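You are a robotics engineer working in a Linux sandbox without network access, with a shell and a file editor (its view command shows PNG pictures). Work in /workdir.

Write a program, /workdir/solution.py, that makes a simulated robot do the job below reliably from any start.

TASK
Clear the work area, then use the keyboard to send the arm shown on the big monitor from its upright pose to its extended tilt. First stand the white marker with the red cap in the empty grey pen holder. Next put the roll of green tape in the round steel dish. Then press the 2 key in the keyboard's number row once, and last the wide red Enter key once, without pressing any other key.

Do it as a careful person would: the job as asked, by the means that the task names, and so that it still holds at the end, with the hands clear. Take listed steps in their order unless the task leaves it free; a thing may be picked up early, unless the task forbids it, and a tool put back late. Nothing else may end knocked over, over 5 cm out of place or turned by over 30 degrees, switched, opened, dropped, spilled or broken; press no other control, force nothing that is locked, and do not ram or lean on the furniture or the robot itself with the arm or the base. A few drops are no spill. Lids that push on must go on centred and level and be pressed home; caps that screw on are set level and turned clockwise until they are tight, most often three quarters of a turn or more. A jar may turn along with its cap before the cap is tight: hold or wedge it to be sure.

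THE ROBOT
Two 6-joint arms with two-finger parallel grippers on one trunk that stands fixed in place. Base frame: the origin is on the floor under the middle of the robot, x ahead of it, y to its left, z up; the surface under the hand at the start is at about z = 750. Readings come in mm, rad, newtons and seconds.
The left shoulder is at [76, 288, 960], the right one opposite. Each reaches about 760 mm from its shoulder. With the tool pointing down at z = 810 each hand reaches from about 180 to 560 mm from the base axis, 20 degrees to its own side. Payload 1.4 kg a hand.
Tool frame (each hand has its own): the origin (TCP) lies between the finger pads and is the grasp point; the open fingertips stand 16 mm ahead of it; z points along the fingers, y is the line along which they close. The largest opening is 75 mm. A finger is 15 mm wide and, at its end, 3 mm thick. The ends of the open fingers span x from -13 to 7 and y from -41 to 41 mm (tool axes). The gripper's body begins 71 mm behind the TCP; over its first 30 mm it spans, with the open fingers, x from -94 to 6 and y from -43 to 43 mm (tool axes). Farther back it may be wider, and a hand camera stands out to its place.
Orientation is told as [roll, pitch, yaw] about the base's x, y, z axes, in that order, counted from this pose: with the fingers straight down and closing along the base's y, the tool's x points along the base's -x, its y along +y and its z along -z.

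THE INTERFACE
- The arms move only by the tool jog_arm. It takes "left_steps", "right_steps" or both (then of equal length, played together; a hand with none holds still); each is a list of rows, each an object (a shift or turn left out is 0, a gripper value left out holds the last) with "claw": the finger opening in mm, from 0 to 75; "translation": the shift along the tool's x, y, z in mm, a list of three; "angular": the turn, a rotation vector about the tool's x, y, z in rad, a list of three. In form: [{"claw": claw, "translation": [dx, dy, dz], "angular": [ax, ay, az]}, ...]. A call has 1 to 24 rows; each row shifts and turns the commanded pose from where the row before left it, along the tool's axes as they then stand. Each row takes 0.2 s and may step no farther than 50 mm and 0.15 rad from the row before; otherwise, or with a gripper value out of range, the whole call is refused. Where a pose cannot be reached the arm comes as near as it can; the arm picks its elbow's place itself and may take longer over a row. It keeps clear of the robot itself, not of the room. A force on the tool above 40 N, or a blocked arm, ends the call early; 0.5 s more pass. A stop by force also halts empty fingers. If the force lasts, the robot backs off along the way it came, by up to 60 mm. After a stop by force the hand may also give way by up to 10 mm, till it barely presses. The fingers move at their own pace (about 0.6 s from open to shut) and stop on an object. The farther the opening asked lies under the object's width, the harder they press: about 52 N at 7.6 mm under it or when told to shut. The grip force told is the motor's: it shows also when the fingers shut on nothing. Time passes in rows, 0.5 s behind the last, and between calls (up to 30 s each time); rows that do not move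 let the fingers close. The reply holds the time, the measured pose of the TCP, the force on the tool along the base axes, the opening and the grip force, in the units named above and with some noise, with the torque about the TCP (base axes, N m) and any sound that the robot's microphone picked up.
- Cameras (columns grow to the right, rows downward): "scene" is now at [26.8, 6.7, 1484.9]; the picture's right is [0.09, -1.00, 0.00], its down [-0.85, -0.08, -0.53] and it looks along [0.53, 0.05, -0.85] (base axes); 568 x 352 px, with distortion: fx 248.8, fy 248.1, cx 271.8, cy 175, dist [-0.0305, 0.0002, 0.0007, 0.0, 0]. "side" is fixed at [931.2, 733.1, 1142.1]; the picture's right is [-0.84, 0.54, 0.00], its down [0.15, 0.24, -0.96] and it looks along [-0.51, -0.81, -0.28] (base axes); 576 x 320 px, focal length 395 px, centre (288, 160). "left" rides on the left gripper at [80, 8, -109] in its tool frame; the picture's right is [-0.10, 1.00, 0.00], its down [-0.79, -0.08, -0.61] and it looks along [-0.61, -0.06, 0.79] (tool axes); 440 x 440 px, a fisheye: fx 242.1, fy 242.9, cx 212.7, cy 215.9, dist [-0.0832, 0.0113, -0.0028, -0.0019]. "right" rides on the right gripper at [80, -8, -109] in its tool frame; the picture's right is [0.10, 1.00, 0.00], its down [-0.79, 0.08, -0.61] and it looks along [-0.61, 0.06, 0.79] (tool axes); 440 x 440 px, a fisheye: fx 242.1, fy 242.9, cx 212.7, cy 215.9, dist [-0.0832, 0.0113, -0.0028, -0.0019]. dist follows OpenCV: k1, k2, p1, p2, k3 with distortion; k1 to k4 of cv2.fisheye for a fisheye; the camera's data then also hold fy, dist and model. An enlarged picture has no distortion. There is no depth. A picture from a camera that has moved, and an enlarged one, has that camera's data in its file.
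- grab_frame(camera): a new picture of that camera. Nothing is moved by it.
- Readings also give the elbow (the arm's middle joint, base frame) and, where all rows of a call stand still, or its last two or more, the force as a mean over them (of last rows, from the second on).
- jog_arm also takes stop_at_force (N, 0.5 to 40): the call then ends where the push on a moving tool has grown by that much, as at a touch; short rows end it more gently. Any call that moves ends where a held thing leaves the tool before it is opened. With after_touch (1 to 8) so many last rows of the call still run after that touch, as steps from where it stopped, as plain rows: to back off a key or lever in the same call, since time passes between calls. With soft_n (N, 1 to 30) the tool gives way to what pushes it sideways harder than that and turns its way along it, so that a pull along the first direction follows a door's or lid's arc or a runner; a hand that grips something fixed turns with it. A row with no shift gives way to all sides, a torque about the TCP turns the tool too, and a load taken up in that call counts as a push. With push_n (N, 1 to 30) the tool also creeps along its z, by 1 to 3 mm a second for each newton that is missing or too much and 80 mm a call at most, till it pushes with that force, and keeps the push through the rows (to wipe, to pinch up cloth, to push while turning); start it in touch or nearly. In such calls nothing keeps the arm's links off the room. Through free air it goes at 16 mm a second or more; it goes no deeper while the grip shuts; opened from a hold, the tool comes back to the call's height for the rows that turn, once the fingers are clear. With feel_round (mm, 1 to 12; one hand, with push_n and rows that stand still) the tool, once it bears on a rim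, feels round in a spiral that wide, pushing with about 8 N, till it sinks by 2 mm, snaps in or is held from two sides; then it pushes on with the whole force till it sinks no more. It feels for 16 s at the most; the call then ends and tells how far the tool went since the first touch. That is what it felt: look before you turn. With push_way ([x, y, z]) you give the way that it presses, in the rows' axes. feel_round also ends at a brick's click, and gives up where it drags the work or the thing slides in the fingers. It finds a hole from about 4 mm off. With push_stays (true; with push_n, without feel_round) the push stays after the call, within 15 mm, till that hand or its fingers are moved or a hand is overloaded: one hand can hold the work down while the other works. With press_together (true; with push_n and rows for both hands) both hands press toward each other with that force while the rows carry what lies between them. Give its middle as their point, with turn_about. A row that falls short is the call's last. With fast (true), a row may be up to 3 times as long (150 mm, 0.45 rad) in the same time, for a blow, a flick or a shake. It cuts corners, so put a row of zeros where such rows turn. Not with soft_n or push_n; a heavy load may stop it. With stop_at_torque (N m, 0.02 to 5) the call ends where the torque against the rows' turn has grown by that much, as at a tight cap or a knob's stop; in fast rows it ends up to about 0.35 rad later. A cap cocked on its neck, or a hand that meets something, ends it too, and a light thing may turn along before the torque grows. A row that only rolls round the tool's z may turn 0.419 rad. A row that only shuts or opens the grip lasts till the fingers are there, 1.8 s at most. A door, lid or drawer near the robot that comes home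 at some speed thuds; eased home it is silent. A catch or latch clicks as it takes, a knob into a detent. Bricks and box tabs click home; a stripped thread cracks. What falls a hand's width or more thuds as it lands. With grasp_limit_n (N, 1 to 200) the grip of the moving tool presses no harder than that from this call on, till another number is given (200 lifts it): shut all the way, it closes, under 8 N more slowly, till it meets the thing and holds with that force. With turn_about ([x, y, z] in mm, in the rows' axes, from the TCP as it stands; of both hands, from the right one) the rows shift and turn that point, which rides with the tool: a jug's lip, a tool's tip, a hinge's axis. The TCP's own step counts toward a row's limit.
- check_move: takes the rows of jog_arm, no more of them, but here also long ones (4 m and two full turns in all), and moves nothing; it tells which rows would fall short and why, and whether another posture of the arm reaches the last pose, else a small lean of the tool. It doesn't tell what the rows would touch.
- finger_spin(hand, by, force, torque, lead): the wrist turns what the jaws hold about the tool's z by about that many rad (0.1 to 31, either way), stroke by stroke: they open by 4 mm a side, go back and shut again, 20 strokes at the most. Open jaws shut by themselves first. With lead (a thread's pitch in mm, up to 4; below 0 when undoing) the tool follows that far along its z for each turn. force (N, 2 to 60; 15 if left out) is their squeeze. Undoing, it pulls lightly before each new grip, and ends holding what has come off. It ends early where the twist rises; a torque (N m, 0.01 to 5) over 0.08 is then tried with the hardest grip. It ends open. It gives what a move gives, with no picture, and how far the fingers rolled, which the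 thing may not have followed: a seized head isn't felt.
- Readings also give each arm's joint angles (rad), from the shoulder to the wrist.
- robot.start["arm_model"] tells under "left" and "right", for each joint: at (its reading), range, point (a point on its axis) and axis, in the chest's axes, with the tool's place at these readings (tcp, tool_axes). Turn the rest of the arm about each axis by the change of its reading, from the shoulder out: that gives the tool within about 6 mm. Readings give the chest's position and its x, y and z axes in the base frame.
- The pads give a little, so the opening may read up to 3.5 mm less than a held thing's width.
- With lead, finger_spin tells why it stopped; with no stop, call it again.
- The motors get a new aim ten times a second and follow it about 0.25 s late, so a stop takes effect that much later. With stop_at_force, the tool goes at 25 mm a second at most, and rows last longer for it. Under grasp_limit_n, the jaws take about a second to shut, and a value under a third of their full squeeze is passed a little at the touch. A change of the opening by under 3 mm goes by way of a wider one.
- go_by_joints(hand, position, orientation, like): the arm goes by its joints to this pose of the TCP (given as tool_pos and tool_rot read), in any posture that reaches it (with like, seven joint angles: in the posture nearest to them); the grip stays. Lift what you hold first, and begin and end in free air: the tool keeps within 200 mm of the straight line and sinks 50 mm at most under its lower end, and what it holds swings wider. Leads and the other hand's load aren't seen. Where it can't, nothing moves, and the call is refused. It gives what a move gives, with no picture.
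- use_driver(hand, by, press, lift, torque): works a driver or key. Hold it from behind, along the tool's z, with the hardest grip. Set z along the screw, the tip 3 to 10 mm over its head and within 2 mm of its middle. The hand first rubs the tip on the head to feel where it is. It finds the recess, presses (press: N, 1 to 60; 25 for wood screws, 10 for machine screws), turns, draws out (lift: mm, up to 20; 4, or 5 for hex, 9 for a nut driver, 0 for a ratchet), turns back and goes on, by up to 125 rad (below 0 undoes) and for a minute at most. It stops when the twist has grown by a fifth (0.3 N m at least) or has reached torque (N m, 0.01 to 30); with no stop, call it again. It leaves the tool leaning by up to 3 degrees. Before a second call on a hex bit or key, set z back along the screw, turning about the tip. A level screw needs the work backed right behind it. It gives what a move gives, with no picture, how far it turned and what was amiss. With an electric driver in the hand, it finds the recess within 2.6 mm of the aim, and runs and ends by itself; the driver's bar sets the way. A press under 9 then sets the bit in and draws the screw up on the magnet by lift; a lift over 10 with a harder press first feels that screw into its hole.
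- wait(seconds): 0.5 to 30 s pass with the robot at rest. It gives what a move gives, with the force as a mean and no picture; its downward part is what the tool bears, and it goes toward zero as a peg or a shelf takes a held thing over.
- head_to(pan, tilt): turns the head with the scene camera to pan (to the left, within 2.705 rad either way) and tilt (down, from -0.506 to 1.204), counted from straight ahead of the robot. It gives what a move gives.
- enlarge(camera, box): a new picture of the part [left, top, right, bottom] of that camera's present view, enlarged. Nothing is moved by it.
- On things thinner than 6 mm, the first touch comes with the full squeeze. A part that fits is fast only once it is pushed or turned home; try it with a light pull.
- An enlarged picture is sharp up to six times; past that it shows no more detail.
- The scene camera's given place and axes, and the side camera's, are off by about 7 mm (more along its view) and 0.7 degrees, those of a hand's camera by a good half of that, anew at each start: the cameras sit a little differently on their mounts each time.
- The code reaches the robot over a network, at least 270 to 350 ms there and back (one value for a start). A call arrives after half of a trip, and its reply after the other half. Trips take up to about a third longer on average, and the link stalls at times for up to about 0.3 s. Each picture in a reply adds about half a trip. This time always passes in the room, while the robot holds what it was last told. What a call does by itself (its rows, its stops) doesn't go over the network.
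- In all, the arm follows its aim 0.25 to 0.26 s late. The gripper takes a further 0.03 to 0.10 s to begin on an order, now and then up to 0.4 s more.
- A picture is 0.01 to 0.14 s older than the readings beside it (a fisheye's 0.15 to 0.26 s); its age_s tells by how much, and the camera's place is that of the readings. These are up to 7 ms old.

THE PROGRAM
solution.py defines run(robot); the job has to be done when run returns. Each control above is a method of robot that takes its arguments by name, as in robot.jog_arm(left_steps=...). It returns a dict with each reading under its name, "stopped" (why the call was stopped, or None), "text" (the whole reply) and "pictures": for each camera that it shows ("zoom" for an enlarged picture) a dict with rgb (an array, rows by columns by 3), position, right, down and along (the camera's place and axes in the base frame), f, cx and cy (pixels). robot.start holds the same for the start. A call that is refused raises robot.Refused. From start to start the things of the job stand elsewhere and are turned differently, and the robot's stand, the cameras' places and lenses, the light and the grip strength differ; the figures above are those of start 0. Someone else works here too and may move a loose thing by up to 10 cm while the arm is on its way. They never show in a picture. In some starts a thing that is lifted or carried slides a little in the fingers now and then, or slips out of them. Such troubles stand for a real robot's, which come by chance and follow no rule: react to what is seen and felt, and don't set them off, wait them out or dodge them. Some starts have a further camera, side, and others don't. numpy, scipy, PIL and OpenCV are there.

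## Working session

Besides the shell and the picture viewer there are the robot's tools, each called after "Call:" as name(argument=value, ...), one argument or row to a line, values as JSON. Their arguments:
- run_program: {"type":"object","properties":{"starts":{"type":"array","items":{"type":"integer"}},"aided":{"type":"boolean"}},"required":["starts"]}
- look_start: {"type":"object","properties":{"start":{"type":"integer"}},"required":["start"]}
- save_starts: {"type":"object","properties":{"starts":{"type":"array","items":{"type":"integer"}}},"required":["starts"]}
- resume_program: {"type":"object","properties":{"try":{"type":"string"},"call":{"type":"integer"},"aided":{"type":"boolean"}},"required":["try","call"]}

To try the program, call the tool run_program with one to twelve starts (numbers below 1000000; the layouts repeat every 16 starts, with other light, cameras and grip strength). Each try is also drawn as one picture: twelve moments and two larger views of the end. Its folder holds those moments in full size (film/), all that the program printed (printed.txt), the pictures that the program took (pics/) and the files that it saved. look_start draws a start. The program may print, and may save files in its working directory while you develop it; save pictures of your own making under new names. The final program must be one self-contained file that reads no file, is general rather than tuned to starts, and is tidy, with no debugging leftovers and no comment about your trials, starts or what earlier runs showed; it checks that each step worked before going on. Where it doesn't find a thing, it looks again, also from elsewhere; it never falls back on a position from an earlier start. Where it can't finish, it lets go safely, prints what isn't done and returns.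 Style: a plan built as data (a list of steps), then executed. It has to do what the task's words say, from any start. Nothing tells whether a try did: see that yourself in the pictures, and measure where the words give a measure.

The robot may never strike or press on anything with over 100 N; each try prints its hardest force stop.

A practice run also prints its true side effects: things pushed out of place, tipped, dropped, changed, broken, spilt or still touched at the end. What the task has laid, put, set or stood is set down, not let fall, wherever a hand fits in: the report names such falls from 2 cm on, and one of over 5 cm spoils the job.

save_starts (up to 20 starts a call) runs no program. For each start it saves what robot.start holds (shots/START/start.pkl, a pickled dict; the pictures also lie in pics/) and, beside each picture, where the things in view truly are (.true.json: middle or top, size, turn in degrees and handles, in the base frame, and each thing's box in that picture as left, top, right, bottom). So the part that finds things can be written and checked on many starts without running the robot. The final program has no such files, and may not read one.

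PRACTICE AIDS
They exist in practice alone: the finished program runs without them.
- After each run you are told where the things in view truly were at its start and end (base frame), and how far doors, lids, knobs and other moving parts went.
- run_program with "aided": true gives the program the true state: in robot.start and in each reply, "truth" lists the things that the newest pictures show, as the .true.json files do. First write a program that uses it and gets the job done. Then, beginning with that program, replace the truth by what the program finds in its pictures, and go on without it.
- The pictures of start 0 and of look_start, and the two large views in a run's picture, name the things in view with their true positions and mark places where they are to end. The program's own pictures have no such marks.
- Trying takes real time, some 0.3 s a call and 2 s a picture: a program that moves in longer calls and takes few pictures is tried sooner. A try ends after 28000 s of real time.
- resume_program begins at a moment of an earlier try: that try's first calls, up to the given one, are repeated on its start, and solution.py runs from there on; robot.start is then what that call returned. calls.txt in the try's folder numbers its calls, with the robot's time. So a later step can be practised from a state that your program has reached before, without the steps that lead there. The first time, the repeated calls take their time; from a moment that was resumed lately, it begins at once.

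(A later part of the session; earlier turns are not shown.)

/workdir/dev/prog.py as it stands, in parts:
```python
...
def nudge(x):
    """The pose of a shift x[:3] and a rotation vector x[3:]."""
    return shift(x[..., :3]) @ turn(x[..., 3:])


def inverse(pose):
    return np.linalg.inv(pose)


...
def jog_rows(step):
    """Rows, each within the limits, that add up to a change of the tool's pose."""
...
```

Call:
resume_program(
  try="011_start18",
  call=203,
  aided=true,
)

```text
start 18: the program ran to its end; ended at 365 s after 12 calls; force stops 0; side effects: none; picture: runs/012_start18/film.png
truly, at the start (base frame, mm): marker pen middle [528.0, -340.0, 759.0], turned -47.0 degrees; pen holder middle [509.0, -90.0, 797.0], turned -75.0 degrees; insulating tape middle [646.0, 3.0, 775.0], turned -90.0 degrees; steel parts dish middle [645.0, 240.0, 771.0], turned -90.0 degrees; two key middle [521.0, 396.0, 786.0], slid to -0.0 (shut 0.0, open 4.0); enter key middle [483.0, 180.0, 783.0], slid to -0.0 (shut 0.0, open 4.0); bolt middle [350.0, -520.0, 759.0], turned -10.0 degrees; bolt middle [340.0, -555.0, 759.0], turned 7.0 degrees; nut middle [425.0, -515.0, 754.0], turned -90.0 degrees; run switch middle [417.0, -611.0, 794.0], turned to -22.0 degrees (shut -22.0, open 22.0); nut middle [435.0, -545.0, 754.0], turned -70.0 degrees; washer middle [470.0, -520.0, 751.0], turned -90.0 degrees; washer middle [490.0, -550.0, 751.0], turned -90.0 degrees; motor test jig middle [435.0, -660.0, 780.0], turned -90.0 degrees; test disc middle [435.0, -700.0, 822.0], turned to -0.0 degrees (shut 0.0, open 360.0); supply lead middle [620.0, -531.0, 753.0]
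truly, at the end (base frame, mm): marker pen middle [511.0, -95.0, 821.0], turned 90.0 degrees; pen holder middle [509.0, -90.0, 797.0], turned -75.0 degrees; insulating tape middle [642.0, 240.0, 773.0], turned -75.0 degrees; steel parts dish middle [645.0, 240.0, 771.0], turned -90.0 degrees; two key middle [521.0, 396.0, 786.0], slid to -0.0 (shut 0.0, open 4.0); enter key middle [483.0, 180.0, 783.0], slid to -0.0 (shut 0.0, open 4.0); right shift key middle [464.0, 184.0, 782.0], slid to -0.0 (shut 0.0, open 4.0); backslash key middle [502.0, 172.0, 784.0], slid to -0.0 (shut 0.0, open 4.0); close bracket key middle [502.0, 196.0, 784.0], slid to -0.0 (shut 0.0, open 4.0); quote key middle [483.0, 210.0, 783.0], slid to -0.0 (shut 0.0, open 4.0); backspace key middle [521.0, 177.0, 786.0], slid to -0.0 (shut 0.0, open 4.0); right ctrl key middle [445.0, 170.0, 780.0], slid to -0.0 (shut 0.0, open 4.0); open bracket key middle [502.0, 215.0, 784.0], slid to -0.0 (shut 0.0, open 4.0); menu key middle [445.0, 194.0, 780.0], slid to -0.0 (shut 0.0, open 4.0); delete key middle [502.0, 144.0, 784.0], slid to -0.0 (shut 0.0, open 4.0); slash key middle [464.0, 220.0, 781.0], slid to -0.0 (shut 0.0, open 4.0)
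truly, parts that move: two key slides from 0 (shut) to 4 (open) mm: -0 at the start, -0 to -0 on the way, -0 at the end; enter key slides from 0 (shut) to 4 (open) mm: -0 at the start, -0 to 3.6 on the way, -0 at the end; run switch turns from -22 (shut) to 22 (open) degrees: -22 at the start, -22 to -22 on the way, -22 at the end; test disc turns from 0 (shut) to 360 (open) degrees: -0 at the start, -0 to -0 on the way, -0 at the end; ctrl key slides from 0 (shut) to 4 (open) mm: -0 at the start, -0 to -0 on the way, -0 at the end; function key slides from 0 (shut) to 4 (open) mm: -0 at the start, -0 to -0 on the way, -0 at the end; shift key slides from 0 (shut) to 4 (open) mm: -0 at the start, -0 to -0 on the way, -0 at the end; alt key slides from 0 (shut) to 4 (open) mm: -0 at the start, -0 to -0 on the way, -0 at the end
[481.9, 181.0, 807.2] [-0.1, -0.1, 0.5] None [('enter key', -0.0)]
[480.9, 180.1, 803.2] [-0.8, 0.3, 1.1] None [('enter key', 0.5)]
[481.1, 180.7, 800.6] [0.7, 0.0, 2.3] click [('enter key', 2.8)]
[481.4, 180.8, 799.6] [-0.6, 1.2, 3.7] None [('enter key', 3.6)]
[481.3, 180.5, 799.6] [-1.0, -0.1, 4.5] None [('enter key', 3.6)]
[480.3, 179.2, 803.8] [6.5, -1.4, -4.1] None [('enter key', 0.1)]
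[478.9, 180.8, 810.8] [-1.3, 1.0, -2.5] None [('enter key', -0.0)]
[479.4, 180.4, 824.5] [0.3, 0.0, -2.9] None [('enter key', -0.0)]
[479.0, 181.1, 840.6] [-4.1, 1.1, -3.1] None [('enter key', -0.0)]
```

```bash
cd /workdir; ls runs/012_start18/pics | tail -4; cp $(ls runs/012_start18/pics/*zoom.png | tail -1) pics/m.png
```

```text
238_left.json
238_left.png
251_zoom.json
251_zoom.png
```

View /workdir/pics/m.png

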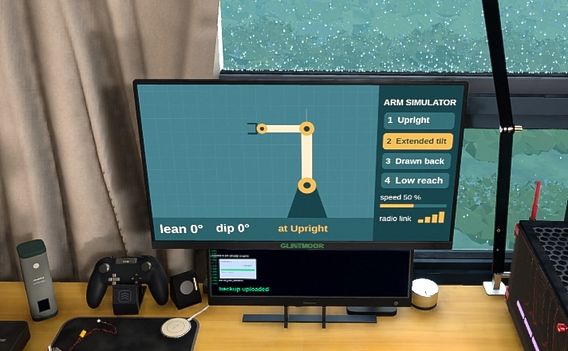

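```bash
cd /workdir; cat > solution.py <<'E'
import pickle,numpy as np,cv2
def keys(r): return [(t['name'],t['now']) for t in r.get('truth',[]) if 'key' in t['name'] and (abs(t['now'])>0.05 or 'enter' in t['name'])]
def run(robot):
    L=pickle.load(open('/workdir/runs/011_start18/log.pkl','rb'))
    rows=L[204][1]['left_steps']
    robot.head_to(pan=0,tilt=0.4)
    ims=[]
    down={'translation':[0.42,0,0.91]}
    def go(rs):
        r=robot.jog_arm(left_steps=rs)
        print(r['left_tool_pos'],r['left_contact_force'],r.get('heard'),keys(r))
        ims.append(np.array(robot.enlarge(camera='scene',box=[190,140,340,230])['pictures']['zoom']['rgb'])[:,:,::-1])
    go(rows[:3]);go(rows[3:5])
    for i in range(3): go([down]*2)
    go([{'translation':[-0.42*6,0,-0.91*6]}]+rows[5:7])
    go([down]*10);go([down]*4)
    go([{'translation':[-0.42*30,0,-0.91*30]}])
    cv2.imwrite('mon.png',np.vstack([np.hstack(ims[i:i+3]) for i in (0,3,6)]))
E
```

```text
(no output)
```

Call:
resume_program(
  try="011_start18",
  call=203,
  aided=true,
)

```text
start 18: the program ran to its end; ended at 369 s after 19 calls; force stops 0; side effects: none; picture: runs/013_start18/film.png
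truly, at the start (base frame, mm): marker pen middle [528.0, -340.0, 759.0], turned -47.0 degrees; pen holder middle [509.0, -90.0, 797.0], turned -75.0 degrees; insulating tape middle [646.0, 3.0, 775.0], turned -90.0 degrees; steel parts dish middle [645.0, 240.0, 771.0], turned -90.0 degrees; two key middle [521.0, 396.0, 786.0], slid to -0.0 (shut 0.0, open 4.0); enter key middle [483.0, 180.0, 783.0], slid to -0.0 (shut 0.0, open 4.0); bolt middle [350.0, -520.0, 759.0], turned -10.0 degrees; bolt middle [340.0, -555.0, 759.0], turned 7.0 degrees; nut middle [425.0, -515.0, 754.0], turned -90.0 degrees; run switch middle [417.0, -611.0, 794.0], turned to -22.0 degrees (shut -22.0, open 22.0); nut middle [435.0, -545.0, 754.0], turned -70.0 degrees; washer middle [470.0, -520.0, 751.0], turned -90.0 degrees; washer middle [490.0, -550.0, 751.0], turned -90.0 degrees; motor test jig middle [435.0, -660.0, 780.0], turned -90.0 degrees; test disc middle [435.0, -700.0, 822.0], turned to -0.0 degrees (shut 0.0, open 360.0); supply lead middle [620.0, -531.0, 753.0]
truly, at the end (base frame, mm): marker pen middle [511.0, -95.0, 821.0], turned 90.0 degrees; pen holder middle [509.0, -90.0, 797.0], turned -75.0 degrees; insulating tape middle [642.0, 240.0, 773.0], turned -75.0 degrees; steel parts dish middle [645.0, 240.0, 771.0], turned -90.0 degrees; two key middle [521.0, 396.0, 786.0], slid to -0.0 (shut 0.0, open 4.0); enter key middle [483.0, 180.0, 783.0], slid to -0.0 (shut 0.0, open 4.0); right shift key middle [464.0, 184.0, 782.0], slid to -0.0 (shut 0.0, open 4.0); backslash key middle [502.0, 172.0, 784.0], slid to -0.0 (shut 0.0, open 4.0); close bracket key middle [502.0, 196.0, 784.0], slid to -0.0 (shut 0.0, open 4.0); quote key middle [483.0, 210.0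, 783.0], slid to -0.0 (shut 0.0, open 4.0); right ctrl key middle [445.0, 170.0, 780.0], slid to -0.0 (shut 0.0, open 4.0); menu key middle [445.0, 194.0, 780.0], slid to -0.0 (shut 0.0, open 4.0); open bracket key middle [502.0, 215.0, 784.0], slid to -0.0 (shut 0.0, open 4.0); backspace key middle [521.0, 177.0, 786.0], slid to -0.0 (shut 0.0, open 4.0); slash key middle [464.0, 220.0, 781.0], slid to -0.0 (shut 0.0, open 4.0); delete key middle [502.0, 144.0, 784.0], slid to -0.0 (shut 0.0, open 4.0)
truly, parts that move: two key slides from 0 (shut) to 4 (open) mm: -0 at the start, -0 to -0 on the way, -0 at the end; enter key slides from 0 (shut) to 4 (open) mm: -0 at the start, -0 to 3.6 on the way, -0 at the end; run switch turns from -22 (shut) to 22 (open) degrees: -22 at the start, -22 to -22 on the way, -22 at the end; test disc turns from 0 (shut) to 360 (open) degrees: -0 at the start, -0 to -0 on the way, -0 at the end; right shift key slides from 0 (shut) to 4 (open) mm: -0 at the start, -0 to -0 on the way, -0 at the end; backslash key slides from 0 (shut) to 4 (open) mm: -0 at the start, -0 to -0 on the way, -0 at the end; close bracket key slides from 0 (shut) to 4 (open) mm: -0 at the start, -0 to -0 on the way, -0 at the end; quote key slides from 0 (shut) to 4 (open) mm: -0 at the start, -0 to -0 on the way, -0 at the end
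[481.3, 180.1, 802.2] [-0.2, 0.0, 3.4] None [('enter key', 1.4)]
[481.9, 180.4, 799.8] [0.0, -0.3, 4.0] click [('enter key', 3.6)]
[481.9, 180.3, 799.5] [-1.0, 0.2, 5.4] None [('enter key', 3.6)]
[481.9, 180.0, 799.4] [-1.6, 0.2, 6.1] None [('enter key', 3.6)]
[481.9, 179.6, 799.3] [-0.1, -0.5, 8.1] None [('enter key', 3.6)]
[476.5, 181.2, 809.4] [-0.7, 0.0, -3.7] None [('enter key', -0.0)]
[481.9, 180.3, 811.4] [-4.5, 0.4, 2.4] None [('enter key', -0.0)]
[484.2, 179.0, 811.3] [1.2, 1.0, 1.8] None [('enter key', -0.0)]
[477.9, 181.5, 827.6] [-0.4, -0.6, -2.8] None [('enter key', -0.0)]
```

View /workdir/runs/013_start18/mon.png

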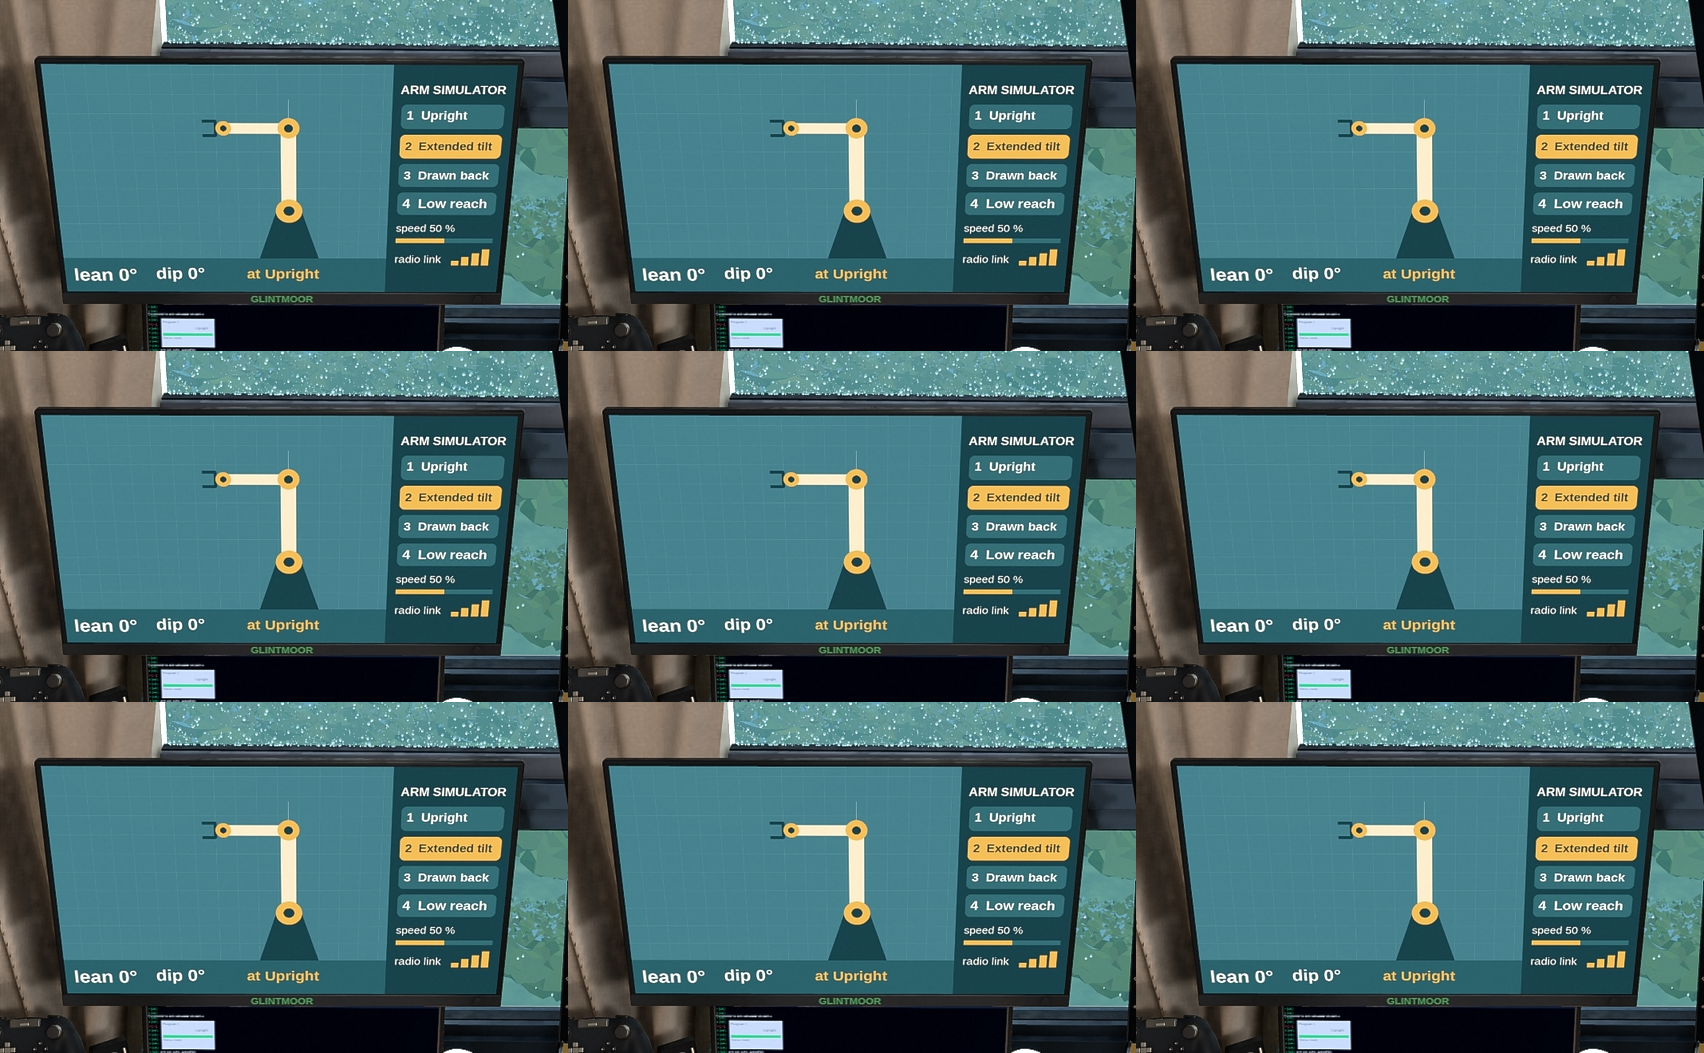

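```bash
cd /workdir; cat > solution.py <<'E'
import pickle,numpy as np,cv2
def keys(r): return [(t['name'],t['now']) for t in r.get('truth',[]) if 'key' in t['name'] and (abs(t['now'])>0.05)]
def run(robot):
    L=pickle.load(open('/workdir/runs/011_start18/log.pkl','rb'))
    ims=[]
    def mon(): ims.append(np.array(robot.enlarge(camera='scene',box=[180,140,350,250])['pictures']['zoom']['rgb'])[:,:,::-1])
    def go(rs):
        r=robot.jog_arm(left_steps=rs)
        print(r['left_tool_pos'],r['left_contact_force'],r.get('heard'),keys(r))
    for row in L[185][1]['left_steps']: go([row])
    for c,a,r in L[186:204]:
        if c=='jog_arm' and 'left_steps' in a: robot.jog_arm(**a)
    robot.head_to(pan=0,tilt=0.4);mon()
    rows=L[204][1]['left_steps']
    go(rows[:5]);go(rows[5:7]);robot.wait(seconds=3);mon()
    go([{k:(-np.array(v)).tolist() for k,v in r.items()} for r in rows[6:4:-1]]);go(rows[5:7]);robot.wait(seconds=3);mon()
    cv2.imwrite('mon.png',np.hstack(ims))
E
```

```text
(no output)
```

Call:
resume_program(
  try="011_start18",
  call=184,
  aided=true,
)

```text
start 18: the program ran to its end; ended at 360 s after 25 calls; force stops 0; side effects: none; picture: runs/014_start18/film.png
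truly, at the start (base frame, mm): marker pen middle [528.0, -340.0, 759.0], turned -47.0 degrees; pen holder middle [509.0, -90.0, 797.0], turned -75.0 degrees; insulating tape middle [646.0, 3.0, 775.0], turned -90.0 degrees; steel parts dish middle [645.0, 240.0, 771.0], turned -90.0 degrees; two key middle [521.0, 396.0, 786.0], slid to -0.0 (shut 0.0, open 4.0); enter key middle [483.0, 180.0, 783.0], slid to -0.0 (shut 0.0, open 4.0); bolt middle [350.0, -520.0, 759.0], turned -10.0 degrees; bolt middle [340.0, -555.0, 759.0], turned 7.0 degrees; nut middle [425.0, -515.0, 754.0], turned -90.0 degrees; run switch middle [417.0, -611.0, 794.0], turned to -22.0 degrees (shut -22.0, open 22.0); nut middle [435.0, -545.0, 754.0], turned -70.0 degrees; washer middle [470.0, -520.0, 751.0], turned -90.0 degrees; washer middle [490.0, -550.0, 751.0], turned -90.0 degrees; motor test jig middle [435.0, -660.0, 780.0], turned -90.0 degrees; test disc middle [435.0, -700.0, 822.0], turned to -0.0 degrees (shut 0.0, open 360.0); supply lead middle [620.0, -531.0, 753.0]
truly, at the end (base frame, mm): marker pen middle [511.0, -95.0, 821.0], turned 90.0 degrees; pen holder middle [509.0, -90.0, 797.0], turned -75.0 degrees; insulating tape middle [642.0, 240.0, 773.0], turned -75.0 degrees; steel parts dish middle [645.0, 240.0, 771.0], turned -90.0 degrees; two key middle [521.0, 396.0, 786.0], slid to -0.0 (shut 0.0, open 4.0); enter key middle [483.0, 180.0, 783.0], slid to -0.0 (shut 0.0, open 4.0); right shift key middle [464.0, 184.0, 782.0], slid to -0.0 (shut 0.0, open 4.0); backslash key middle [502.0, 172.0, 784.0], slid to -0.0 (shut 0.0, open 4.0); close bracket key middle [502.0, 196.0, 784.0], slid to -0.0 (shut 0.0, open 4.0); quote key middle [483.0, 210.0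, 783.0], slid to -0.0 (shut 0.0, open 4.0); right ctrl key middle [445.0, 170.0, 780.0], slid to -0.0 (shut 0.0, open 4.0); menu key middle [445.0, 194.0, 780.0], slid to -0.0 (shut 0.0, open 4.0); open bracket key middle [502.0, 215.0, 784.0], slid to -0.0 (shut 0.0, open 4.0); backspace key middle [521.0, 177.0, 786.0], slid to -0.0 (shut 0.0, open 4.0); slash key middle [464.0, 220.0, 781.0], slid to -0.0 (shut 0.0, open 4.0); delete key middle [502.0, 144.0, 784.0], slid to -0.0 (shut 0.0, open 4.0)
truly, parts that move: two key slides from 0 (shut) to 4 (open) mm: -0 at the start, -0 to 3.6 on the way, -0 at the end; enter key slides from 0 (shut) to 4 (open) mm: -0 at the start, -0 to 3.6 on the way, -0 at the end; run switch turns from -22 (shut) to 22 (open) degrees: -22 at the start, -22 to -22 on the way, -22 at the end; test disc turns from 0 (shut) to 360 (open) degrees: -0 at the start, -0 to -0 on the way, -0 at the end; ctrl key slides from 0 (shut) to 4 (open) mm: -0 at the start, -0 to -0 on the way, -0 at the end; function key slides from 0 (shut) to 4 (open) mm: -0 at the start, -0 to -0 on the way, -0 at the end; shift key slides from 0 (shut) to 4 (open) mm: -0 at the start, -0 to -0 on the way, -0 at the end; alt key slides from 0 (shut) to 4 (open) mm: -0 at the start, -0 to -0 on the way, -0 at the end
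[520.1, 396.6, 811.4] [-0.3, 0.1, 0.4] None []
[520.3, 396.7, 808.0] [-2.5, -1.2, 2.3] None []
[520.7, 396.2, 805.4] [-0.5, 0.4, 2.4] click [('two key', 2.4)]
[520.5, 397.0, 803.8] [-0.6, 0.0, 4.4] None [('two key', 3.6)]
[520.6, 396.7, 804.0] [0.5, 0.5, 4.4] None [('two key', 3.6)]
[519.1, 396.1, 806.9] [-0.8, -1.0, -3.1] None [('two key', 1.5)]
[519.5, 396.0, 815.2] [-1.2, -0.7, -1.9] None []
[520.1, 395.7, 830.6] [-0.1, 0.1, -3.9] None []
[519.7, 395.9, 844.5] [-0.3, 0.6, -1.6] None []
[482.7, 180.0, 799.7] [1.7, -0.8, 2.6] click [('enter key', 3.6)]
[477.5, 181.9, 808.8] [0.1, 0.0, -2.9] None []
[484.9, 179.3, 799.9] [1.1, -0.6, 3.1] click [('enter key', 3.6)]
[479.0, 181.4, 810.1] [1.9, -0.6, -3.3] None []
```

View /workdir/runs/014_start18/mon.png

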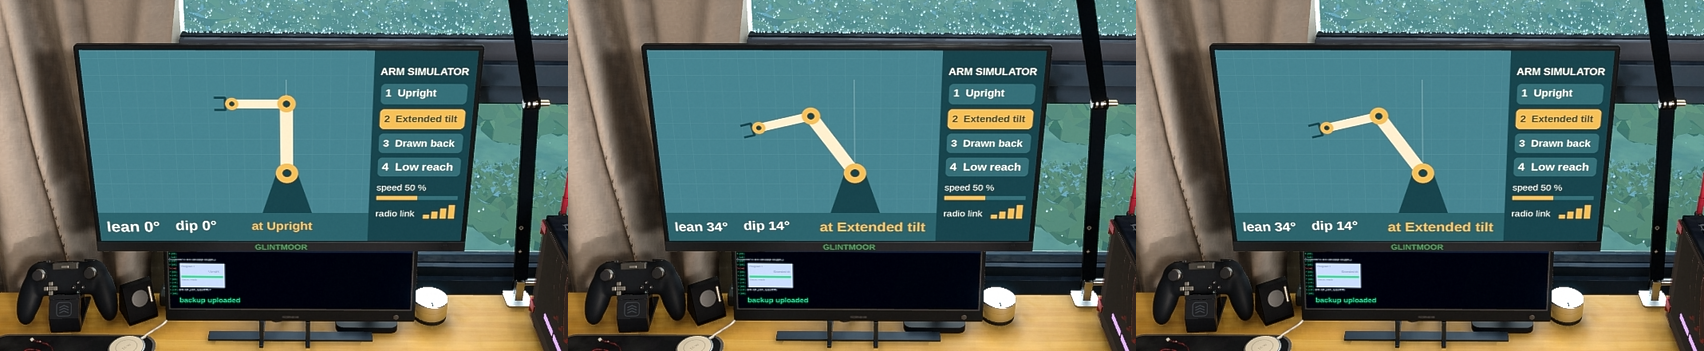

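```bash
cd /workdir; cat > dev/exp_keys.py <<'E'
import pickle,numpy as np,cv2,sys
sys.path.insert(0,'/workdir/dev')
from prog import nudge,inverse,jog_rows,shift,rotation_vector
def keys(r): return [(t['name'],t['now']) for t in r.get('truth',[]) if 'key' in t['name'] and (abs(t['now'])>0.05)]
def back(rows):
    return [x for r in rows[::-1] for x in jog_rows(inverse(nudge(np.r_[r['translation'],r['angular']])))]
class X:
    def __init__(s,robot):
        s.robot=robot;s.L=pickle.load(open('/workdir/runs/011_start18/log.pkl','rb'));s.two=s.L[185][1]['left_steps'];s.ent=s.L[204][1]['left_steps'];s.ims=[]
    def go(s,rs,**k):
        r=s.robot.jog_arm(left_steps=rs,**k)
        print(r['clock'],r['left_tool_pos'],r['left_contact_force'],r.get('heard'),keys(r),r['stopped'] or '')
    def mon(s):
        s.robot.head_to(pan=0,tilt=0.4)
        im=np.array(s.robot.enlarge(camera='scene',box=[180,140,350,250])['pictures']['zoom']['rgb'])[:,:,::-1]
        s.ims.append(im);cv2.imwrite('mon.png',np.hstack(s.ims))
        print('MON lit2',im[112:128,392:470,2].mean()>150,'tilted',im[130:150,284:289,2].mean()<150)
    def enter(s):
        for c,a,r in s.L[186:204]:
            if c=='jog_arm' and 'left_steps' in a: s.robot.jog_arm(**a)
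        s.go(s.ent[:5]);s.go(s.ent[5:]);s.robot.wait(seconds=3);s.mon()
E
cat > solution.py <<'E'
import sys; sys.path.insert(0,'/workdir/dev')
from exp_keys import *
def run(robot):
    x=X(robot)
    x.go(x.two[:5]);x.go(x.two[5:7]);x.go(back(x.two[5:7]));x.go(x.two[5:]);x.enter()
E
```

```text
(no output)
```

Call:
resume_program(
  try="011_start18",
  call=184,
  aided=true,
)

```text
start 18: the program ran to its end; ended at 350 s after 15 calls; force stops 0; side effects: none; picture: runs/015_start18/film.png
truly, at the start (base frame, mm): marker pen middle [528.0, -340.0, 759.0], turned -47.0 degrees; pen holder middle [509.0, -90.0, 797.0], turned -75.0 degrees; insulating tape middle [646.0, 3.0, 775.0], turned -90.0 degrees; steel parts dish middle [645.0, 240.0, 771.0], turned -90.0 degrees; two key middle [521.0, 396.0, 786.0], slid to -0.0 (shut 0.0, open 4.0); enter key middle [483.0, 180.0, 783.0], slid to -0.0 (shut 0.0, open 4.0); bolt middle [350.0, -520.0, 759.0], turned -10.0 degrees; bolt middle [340.0, -555.0, 759.0], turned 7.0 degrees; nut middle [425.0, -515.0, 754.0], turned -90.0 degrees; run switch middle [417.0, -611.0, 794.0], turned to -22.0 degrees (shut -22.0, open 22.0); nut middle [435.0, -545.0, 754.0], turned -70.0 degrees; washer middle [470.0, -520.0, 751.0], turned -90.0 degrees; washer middle [490.0, -550.0, 751.0], turned -90.0 degrees; motor test jig middle [435.0, -660.0, 780.0], turned -90.0 degrees; test disc middle [435.0, -700.0, 822.0], turned to -0.0 degrees (shut 0.0, open 360.0); supply lead middle [620.0, -531.0, 753.0]
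truly, at the end (base frame, mm): marker pen middle [511.0, -95.0, 821.0], turned 90.0 degrees; pen holder middle [509.0, -90.0, 797.0], turned -75.0 degrees; insulating tape middle [642.0, 240.0, 773.0], turned -75.0 degrees; steel parts dish middle [645.0, 240.0, 771.0], turned -90.0 degrees; two key middle [521.0, 396.0, 786.0], slid to -0.0 (shut 0.0, open 4.0); enter key middle [483.0, 180.0, 783.0], slid to -0.0 (shut 0.0, open 4.0); right shift key middle [464.0, 184.0, 782.0], slid to -0.0 (shut 0.0, open 4.0); backslash key middle [502.0, 172.0, 784.0], slid to -0.0 (shut 0.0, open 4.0); close bracket key middle [502.0, 196.0, 784.0], slid to -0.0 (shut 0.0, open 4.0); quote key middle [483.0, 210.0, 783.0], slid to -0.0 (shut 0.0, open 4.0); backspace key middle [521.0, 177.0, 786.0], slid to -0.0 (shut 0.0, open 4.0); right ctrl key middle [445.0, 170.0, 780.0], slid to -0.0 (shut 0.0, open 4.0); menu key middle [445.0, 194.0, 780.0], slid to -0.0 (shut 0.0, open 4.0); open bracket key middle [502.0, 215.0, 784.0], slid to -0.0 (shut 0.0, open 4.0); delete key middle [502.0, 144.0, 784.0], slid to -0.0 (shut 0.0, open 4.0); slash key middle [464.0, 220.0, 781.0], slid to -0.0 (shut 0.0, open 4.0)
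truly, parts that move: two key slides from 0 (shut) to 4 (open) mm: -0 at the start, -0 to 3.6 on the way, -0 at the end; enter key slides from 0 (shut) to 4 (open) mm: -0 at the start, -0 to 3.6 on the way, -0 at the end; run switch turns from -22 (shut) to 22 (open) degrees: -22 at the start, -22 to -22 on the way, -22 at the end; test disc turns from 0 (shut) to 360 (open) degrees: -0 at the start, -0 to -0 on the way, -0 at the end; three key slides from 0 (shut) to 4 (open) mm: -0 at the start, -0 to -0 on the way, -0 at the end; one key slides from 0 (shut) to 4 (open) mm: -0 at the start, -0 to -0 on the way, -0 at the end; letter w key slides from 0 (shut) to 4 (open) mm: -0 at the start, -0 to -0 on the way, -0 at the end; letter q key slides from 0 (shut) to 4 (open) mm: -0 at the start, -0 to -0 on the way, -0 at the end
321.4 [520.8, 396.3, 804.1] [-1.3, -0.1, 3.6] click [('two key', 3.6)] 
322.7 [519.5, 396.0, 815.0] [1.1, 1.0, -2.4] None [] 
324.0 [522.8, 397.8, 803.9] [-6.7, -1.6, 3.4] click [('two key', 3.6)] 
325.7 [519.9, 395.9, 845.0] [-2.1, -0.6, -2.1] None [] 
341.9 [482.1, 180.5, 799.8] [-1.0, -0.9, 3.9] click [('enter key', 3.6)] 
343.5 [478.5, 180.1, 839.8] [-1.2, 1.5, -3.1] None [] 
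MON lit2 True tilted False
```

```bash
cd /workdir; cat > solution.py <<'E'
import sys; sys.path.insert(0,'/workdir/dev')
from exp_keys import *
def run(robot):
    x=X(robot)
    x.go(x.two);x.mon();x.go(back(x.two[7:]));x.go(back(x.two[5:7]));x.go(x.two[5:]);x.enter()
    e=x.ent
    x.go(back(e[7:]));x.go((back(e[5:7])+[{'translation':[0,0,0]}]*3+e[5:7]+[{'translation':[0,0,0]}]*2)*2)
E
```

```text
(no output)
```

Call:
resume_program(
  try="011_start18",
  call=184,
  aided=true,
)

```text
start 18: the program ran to its end; ended at 357 s after 19 calls; force stops 1, the hardest at 40 N; side effects: kb enter is still touched; picture: runs/016_start18/film.png
truly, at the start (base frame, mm): marker pen middle [528.0, -340.0, 759.0], turned -47.0 degrees; pen holder middle [509.0, -90.0, 797.0], turned -75.0 degrees; insulating tape middle [646.0, 3.0, 775.0], turned -90.0 degrees; steel parts dish middle [645.0, 240.0, 771.0], turned -90.0 degrees; two key middle [521.0, 396.0, 786.0], slid to -0.0 (shut 0.0, open 4.0); enter key middle [483.0, 180.0, 783.0], slid to -0.0 (shut 0.0, open 4.0); bolt middle [350.0, -520.0, 759.0], turned -10.0 degrees; bolt middle [340.0, -555.0, 759.0], turned 7.0 degrees; nut middle [425.0, -515.0, 754.0], turned -90.0 degrees; run switch middle [417.0, -611.0, 794.0], turned to -22.0 degrees (shut -22.0, open 22.0); nut middle [435.0, -545.0, 754.0], turned -70.0 degrees; washer middle [470.0, -520.0, 751.0], turned -90.0 degrees; washer middle [490.0, -550.0, 751.0], turned -90.0 degrees; motor test jig middle [435.0, -660.0, 780.0], turned -90.0 degrees; test disc middle [435.0, -700.0, 822.0], turned to -0.0 degrees (shut 0.0, open 360.0); supply lead middle [620.0, -531.0, 753.0]
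truly, at the end (base frame, mm): marker pen middle [511.0, -95.0, 821.0], turned 90.0 degrees; pen holder middle [509.0, -90.0, 797.0], turned -75.0 degrees; insulating tape middle [642.0, 240.0, 773.0], turned -75.0 degrees; steel parts dish middle [645.0, 240.0, 771.0], turned -90.0 degrees; two key middle [521.0, 396.0, 786.0], slid to -0.0 (shut 0.0, open 4.0); enter key middle [483.0, 180.0, 781.0], slid to 2.5 (shut 0.0, open 4.0); backslash key middle [502.0, 172.0, 784.0], slid to -0.0 (shut 0.0, open 4.0); close bracket key middle [502.0, 196.0, 784.0], slid to -0.0 (shut 0.0, open 4.0); right shift key middle [464.0, 184.0, 782.0], slid to -0.0 (shut 0.0, open 4.0); quote key middle [483.0, 210.0, 783.0], slid to -0.0 (shut 0.0, open 4.0); backspace key middle [521.0, 177.0, 786.0], slid to -0.0 (shut 0.0, open 4.0); delete key middle [502.0, 144.0, 784.0], slid to -0.0 (shut 0.0, open 4.0); open bracket key middle [502.0, 215.0, 784.0], slid to -0.0 (shut 0.0, open 4.0); equals key middle [521.0, 206.0, 786.0], slid to -0.0 (shut 0.0, open 4.0); right ctrl key middle [445.0, 170.0, 780.0], slid to -0.0 (shut 0.0, open 4.0); menu key middle [445.0, 194.0, 780.0], slid to -0.0 (shut 0.0, open 4.0)
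truly, parts that move: two key slides from 0 (shut) to 4 (open) mm: -0 at the start, -0 to 3.6 on the way, -0 at the end; enter key slides from 0 (shut) to 4 (open) mm: -0 at the start, -0 to 3.6 on the way, 2.5 at the end; run switch turns from -22 (shut) to 22 (open) degrees: -22 at the start, -22 to -22 on the way, -22 at the end; test disc turns from 0 (shut) to 360 (open) degrees: -0 at the start, -0 to -0 on the way, -0 at the end; three key slides from 0 (shut) to 4 (open) mm: -0 at the start, -0 to -0 on the way, -0 at the end; one key slides from 0 (shut) to 4 (open) mm: -0 at the start, -0 to -0 on the way, -0 at the end; letter w key slides from 0 (shut) to 4 (open) mm: -0 at the start, -0 to -0 on the way, -0 at the end; letter q key slides from 0 (shut) to 4 (open) mm: -0 at the start, -0 to -0 on the way, -0 at the end
322.2 [520.7, 395.9, 844.2] [-0.2, 0.1, -2.8] click [] 
MON lit2 True tilted False
325.7 [525.9, 397.2, 832.2] [-0.8, 0.3, 2.5] None [] 
327.0 [521.9, 397.0, 804.3] [3.3, 0.6, 4.9] click [('two key', 3.6)] 
328.6 [520.3, 395.8, 844.1] [-1.1, 0.2, -1.9] None [] 
344.8 [482.7, 180.0, 799.8] [-0.4, 1.0, 4.4] click [('enter key', 3.6)] 
346.5 [479.1, 180.8, 839.1] [-1.4, 1.1, -3.6] None [] 
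MON lit2 True tilted False
353.5 [484.4, 178.5, 824.8] [-0.2, 0.1, 3.0] None [] 
356.9 [487.1, 179.4, 801.7] [0.3, 0.3, 1.2] click, click [('enter key', 2.4)] stopped in row 13 (left hand): the force on the tool passed its limit at 40 N (the readings are from after the stop); the commanded pose is now the measured one
```

```bash
cd /workdir; python -c "
import cv2,numpy as np
cv2.imwrite('pics/m.png',np.hstack([cv2.imread(f'runs/{r}_start18/mon.png') for r in('015','016')]))"
```

```text
(no output)
```

View /workdir/pics/m.png

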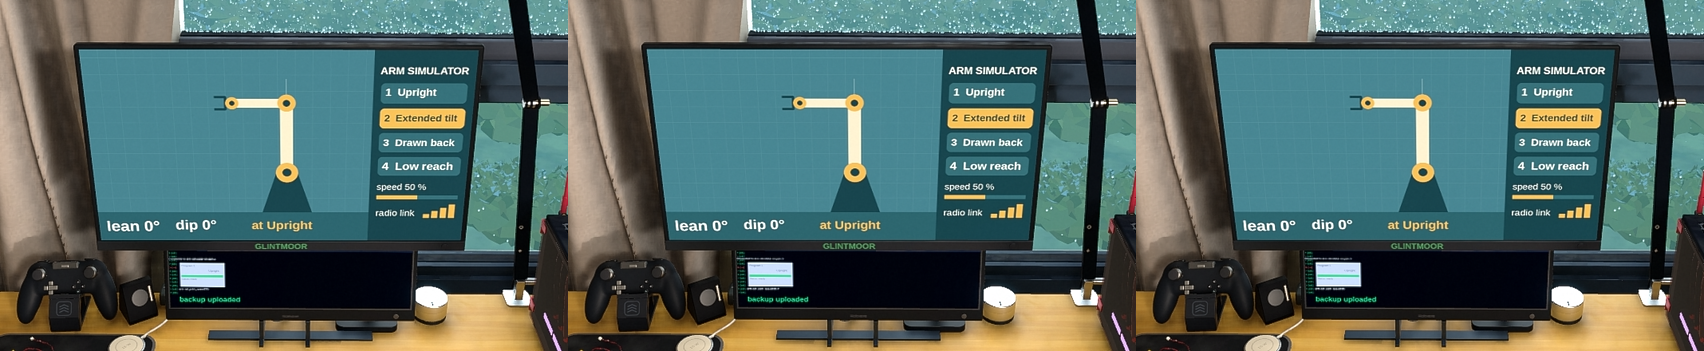

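```bash
cd /workdir; cat >> dev/exp_keys.py <<'E'
    def term(s):
        s.robot.head_to(pan=0,tilt=0.4)
        im=np.array(s.robot.enlarge(camera='scene',box=[224,212,264,237])['pictures']['zoom']['rgb'])[:,:,::-1]
        s.t=getattr(s,'t',[])+[im];cv2.imwrite('term.png',np.hstack(s.t))
E
cat > solution.py <<'E'
import sys; sys.path.insert(0,'/workdir/dev')
from exp_keys import *
def run(robot):
    x=X(robot)
    x.term();x.go(x.two[:5]);x.go(x.two[5:]);x.term();x.enter();x.term()
E
```

```text
(no output)
```

Call:
resume_program(
  try="011_start18",
  call=184,
  aided=true,
)

```text
start 18: the program ran to its end; ended at 353 s after 19 calls; force stops 0; side effects: none; picture: runs/017_start18/film.png
truly, at the start (base frame, mm): marker pen middle [528.0, -340.0, 759.0], turned -47.0 degrees; pen holder middle [509.0, -90.0, 797.0], turned -75.0 degrees; insulating tape middle [646.0, 3.0, 775.0], turned -90.0 degrees; steel parts dish middle [645.0, 240.0, 771.0], turned -90.0 degrees; two key middle [521.0, 396.0, 786.0], slid to -0.0 (shut 0.0, open 4.0); enter key middle [483.0, 180.0, 783.0], slid to -0.0 (shut 0.0, open 4.0); bolt middle [350.0, -520.0, 759.0], turned -10.0 degrees; bolt middle [340.0, -555.0, 759.0], turned 7.0 degrees; nut middle [425.0, -515.0, 754.0], turned -90.0 degrees; run switch middle [417.0, -611.0, 794.0], turned to -22.0 degrees (shut -22.0, open 22.0); nut middle [435.0, -545.0, 754.0], turned -70.0 degrees; washer middle [470.0, -520.0, 751.0], turned -90.0 degrees; washer middle [490.0, -550.0, 751.0], turned -90.0 degrees; motor test jig middle [435.0, -660.0, 780.0], turned -90.0 degrees; test disc middle [435.0, -700.0, 822.0], turned to -0.0 degrees (shut 0.0, open 360.0); supply lead middle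 [620.0, -531.0, 753.0]
truly, at the end (base frame, mm): marker pen middle [511.0, -95.0, 821.0], turned 90.0 degrees; pen holder middle [509.0, -90.0, 797.0], turned -75.0 degrees; insulating tape middle [642.0, 240.0, 773.0], turned -75.0 degrees; steel parts dish middle [645.0, 240.0, 771.0], turned -90.0 degrees; two key middle [521.0, 396.0, 786.0], slid to -0.0 (shut 0.0, open 4.0); enter key middle [483.0, 180.0, 783.0], slid to -0.0 (shut 0.0, open 4.0); right shift key middle [464.0, 184.0, 782.0], slid to -0.0 (shut 0.0, open 4.0); backslash key middle [502.0, 172.0, 784.0], slid to -0.0 (shut 0.0, open 4.0); close bracket key middle [502.0, 196.0, 784.0], slid to -0.0 (shut 0.0, open 4.0); quote key middle [483.0, 210.0, 783.0], slid to -0.0 (shut 0.0, open 4.0); backspace key middle [521.0, 177.0, 786.0], slid to -0.0 (shut 0.0, open 4.0); open bracket key middle [502.0, 215.0, 784.0], slid to -0.0 (shut 0.0, open 4.0); right ctrl key middle [445.0, 170.0, 780.0], slid to -0.0 (shut 0.0, open 4.0); menu key middle [445.0, 194.0, 780.0], slid to -0.0 (shut 0.0, open 4.0); delete key middle [502.0, 144.0, 784.0], slid to -0.0 (shut 0.0, open 4.0); slash key middle [464.0, 220.0, 781.0], slid to -0.0 (shut 0.0, open 4.0)
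truly, parts that move: two key slides from 0 (shut) to 4 (open) mm: -0 at the start, -0 to 3.6 on the way, -0 at the end; enter key slides from 0 (shut) to 4 (open) mm: -0 at the start, -0 to 3.6 on the way, -0 at the end; run switch turns from -22 (shut) to 22 (open) degrees: -22 at the start, -22 to -22 on the way, -22 at the end; test disc turns from 0 (shut) to 360 (open) degrees: -0 at the start, -0 to -0 on the way, -0 at the end; three key slides from 0 (shut) to 4 (open) mm: -0 at the start, -0 to -0 on the way, -0 at the end; one key slides from 0 (shut) to 4 (open) mm: -0 at the start, -0 to -0 on the way, -0 at the end; letter w key slides from 0 (shut) to 4 (open) mm: -0 at the start, -0 to -0 on the way, -0 at the end; letter q key slides from 0 (shut) to 4 (open) mm: -0 at the start, -0 to -0 on the way, -0 at the end
323.7 [520.8, 396.5, 803.9] [-1.0, -0.3, 5.2] click [('two key', 3.6)] 
325.3 [520.2, 396.4, 844.5] [-5.2, -0.8, -1.7] None [] 
343.4 [481.3, 180.8, 799.7] [-0.8, 0.2, 3.9] click [('enter key', 3.6)] 
345.1 [479.3, 181.3, 840.0] [0.8, -0.3, -2.6] None [] 
MON lit2 True tilted True
```

View /workdir/runs/017_start18/term.png

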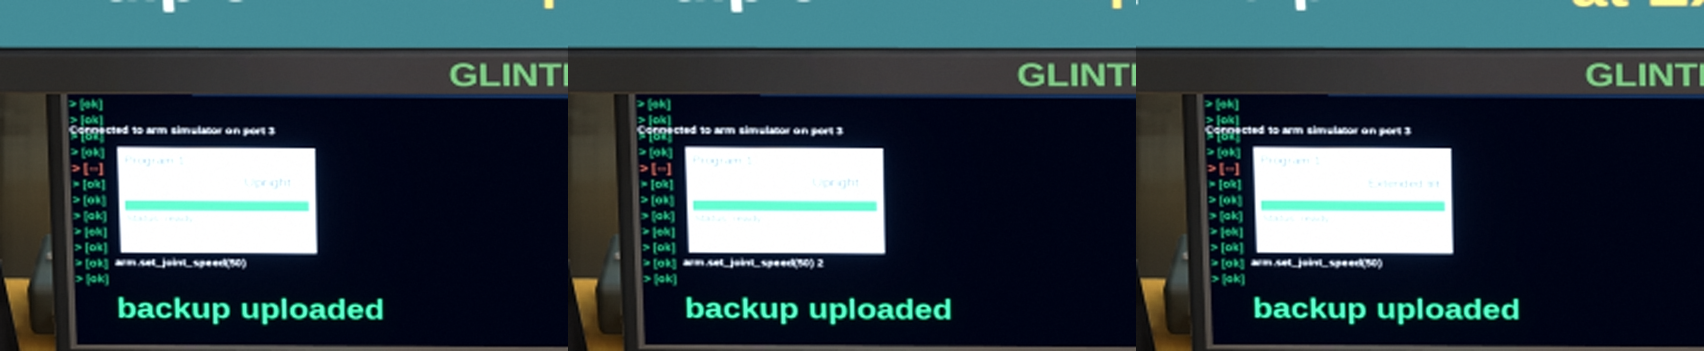

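```bash
cd /workdir; cat > solution.py <<'E'
import sys; sys.path.insert(0,'/workdir/dev')
from exp_keys import *
def run(robot):
    x=X(robot)
    x.go(x.two);x.term()
E
```

```text
(no output)
```

Call:
resume_program(
  try="011_start18",
  call=184,
)

```text
start 18: the program ran to its end; ended at 325 s after 3 calls; force stops 0; side effects: none; picture: runs/018_start18/film.png
truly, at the start (base frame, mm): marker pen middle [528.0, -340.0, 759.0], turned -47.0 degrees; pen holder middle [509.0, -90.0, 797.0], turned -75.0 degrees; insulating tape middle [646.0, 3.0, 775.0], turned -90.0 degrees; steel parts dish middle [645.0, 240.0, 771.0], turned -90.0 degrees; two key middle [521.0, 396.0, 786.0], slid to -0.0 (shut 0.0, open 4.0); enter key middle [483.0, 180.0, 783.0], slid to -0.0 (shut 0.0, open 4.0); bolt middle [350.0, -520.0, 759.0], turned -10.0 degrees; bolt middle [340.0, -555.0, 759.0], turned 7.0 degrees; nut middle [425.0, -515.0, 754.0], turned -90.0 degrees; run switch middle [417.0, -611.0, 794.0], turned to -22.0 degrees (shut -22.0, open 22.0); nut middle [435.0, -545.0, 754.0], turned -70.0 degrees; washer middle [470.0, -520.0, 751.0], turned -90.0 degrees; washer middle [490.0, -550.0, 751.0], turned -90.0 degrees; motor test jig middle [435.0, -660.0, 780.0], turned -90.0 degrees; test disc middle [435.0, -700.0, 822.0], turned to -0.0 degrees (shut 0.0, open 360.0); supply lead middle [620.0, -531.0, 753.0]
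truly, at the end (base frame, mm): marker pen middle [511.0, -95.0, 821.0], turned 90.0 degrees; pen holder middle [509.0, -90.0, 797.0], turned -75.0 degrees; insulating tape middle [642.0, 240.0, 773.0], turned -75.0 degrees; steel parts dish middle [645.0, 240.0, 771.0], turned -90.0 degrees; two key middle [521.0, 396.0, 786.0], slid to -0.0 (shut 0.0, open 4.0); enter key middle [483.0, 180.0, 783.0], slid to -0.0 (shut 0.0, open 4.0); three key middle [521.0, 377.0, 786.0], slid to -0.0 (shut 0.0, open 4.0); one key middle [521.0, 415.0, 786.0], slid to -0.0 (shut 0.0, open 4.0); f one key middle [546.0, 396.0, 788.0], slid to -0.0 (shut 0.0, open 4.0); letter w key middle [502.0, 387.0, 784.0], slid to -0.0 (shut 0.0, open 4.0); letter q key middle [502.0, 406.0, 784.0], slid to -0.0 (shut 0.0, open 4.0); f two key middle [546.0, 377.0, 788.0], slid to -0.0 (shut 0.0, open 4.0); letter e key middle [502.0, 368.0, 784.0], slid to -0.0 (shut 0.0, open 4.0); four key middle [521.0, 358.0, 786.0], slid to -0.0 (shut 0.0, open 4.0); backtick key middle [521.0, 434.0, 786.0], slid to -0.0 (shut 0.0, open 4.0); tab key middle [502.0, 430.0, 784.0], slid to -0.0 (shut 0.0, open 4.0)
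truly, parts that move: two key slides from 0 (shut) to 4 (open) mm: -0 at the start, -0 to -0 on the way, -0 at the end; enter key slides from 0 (shut) to 4 (open) mm: -0 at the start, -0 to -0 on the way, -0 at the end; run switch turns from -22 (shut) to 22 (open) degrees: -22 at the start, -22 to -22 on the way, -22 at the end; test disc turns from 0 (shut) to 360 (open) degrees: -0 at the start, -0 to -0 on the way, -0 at the end; three key slides from 0 (shut) to 4 (open) mm: -0 at the start, -0 to -0 on the way, -0 at the end; one key slides from 0 (shut) to 4 (open) mm: -0 at the start, -0 to -0 on the way, -0 at the end; letter w key slides from 0 (shut) to 4 (open) mm: -0 at the start, -0 to -0 on the way, -0 at the end; letter q key slides from 0 (shut) to 4 (open) mm: -0 at the start, -0 to -0 on the way, -0 at the end
322.2 [520.7, 395.9, 844.2] [-0.2, 0.1, -2.8] click []
```

View /workdir/runs/018_start18/term.png

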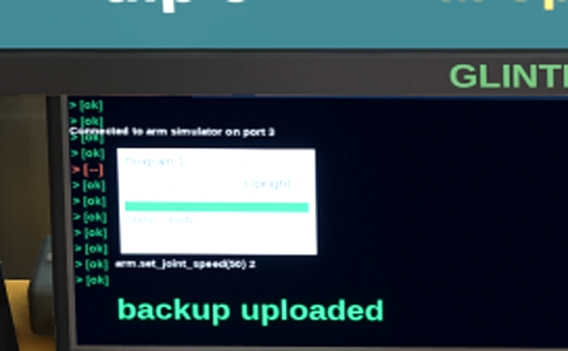

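```bash
cd /workdir; cat > solution.py <<'E'
import sys; sys.path.insert(0,'/workdir/dev')
from exp_keys import *
def run(robot):
    x=X(robot)
    x.term();x.go(x.ent[:5]);x.go(x.ent[5:]);x.term();robot.wait(seconds=3);x.term();x.mon()
E
python - <<'E'
import pickle
L=pickle.load(open('/workdir/runs/011_start18/log.pkl','rb'))
print([(i,c,list(a)[0],r['clock']) for i,(c,a,r) in enumerate(L) if 184<i<206])
E
```

```text
Traceback (most recent call last):
  File "<stdin>", line 3, in <module>
KeyError: 'clock'
```

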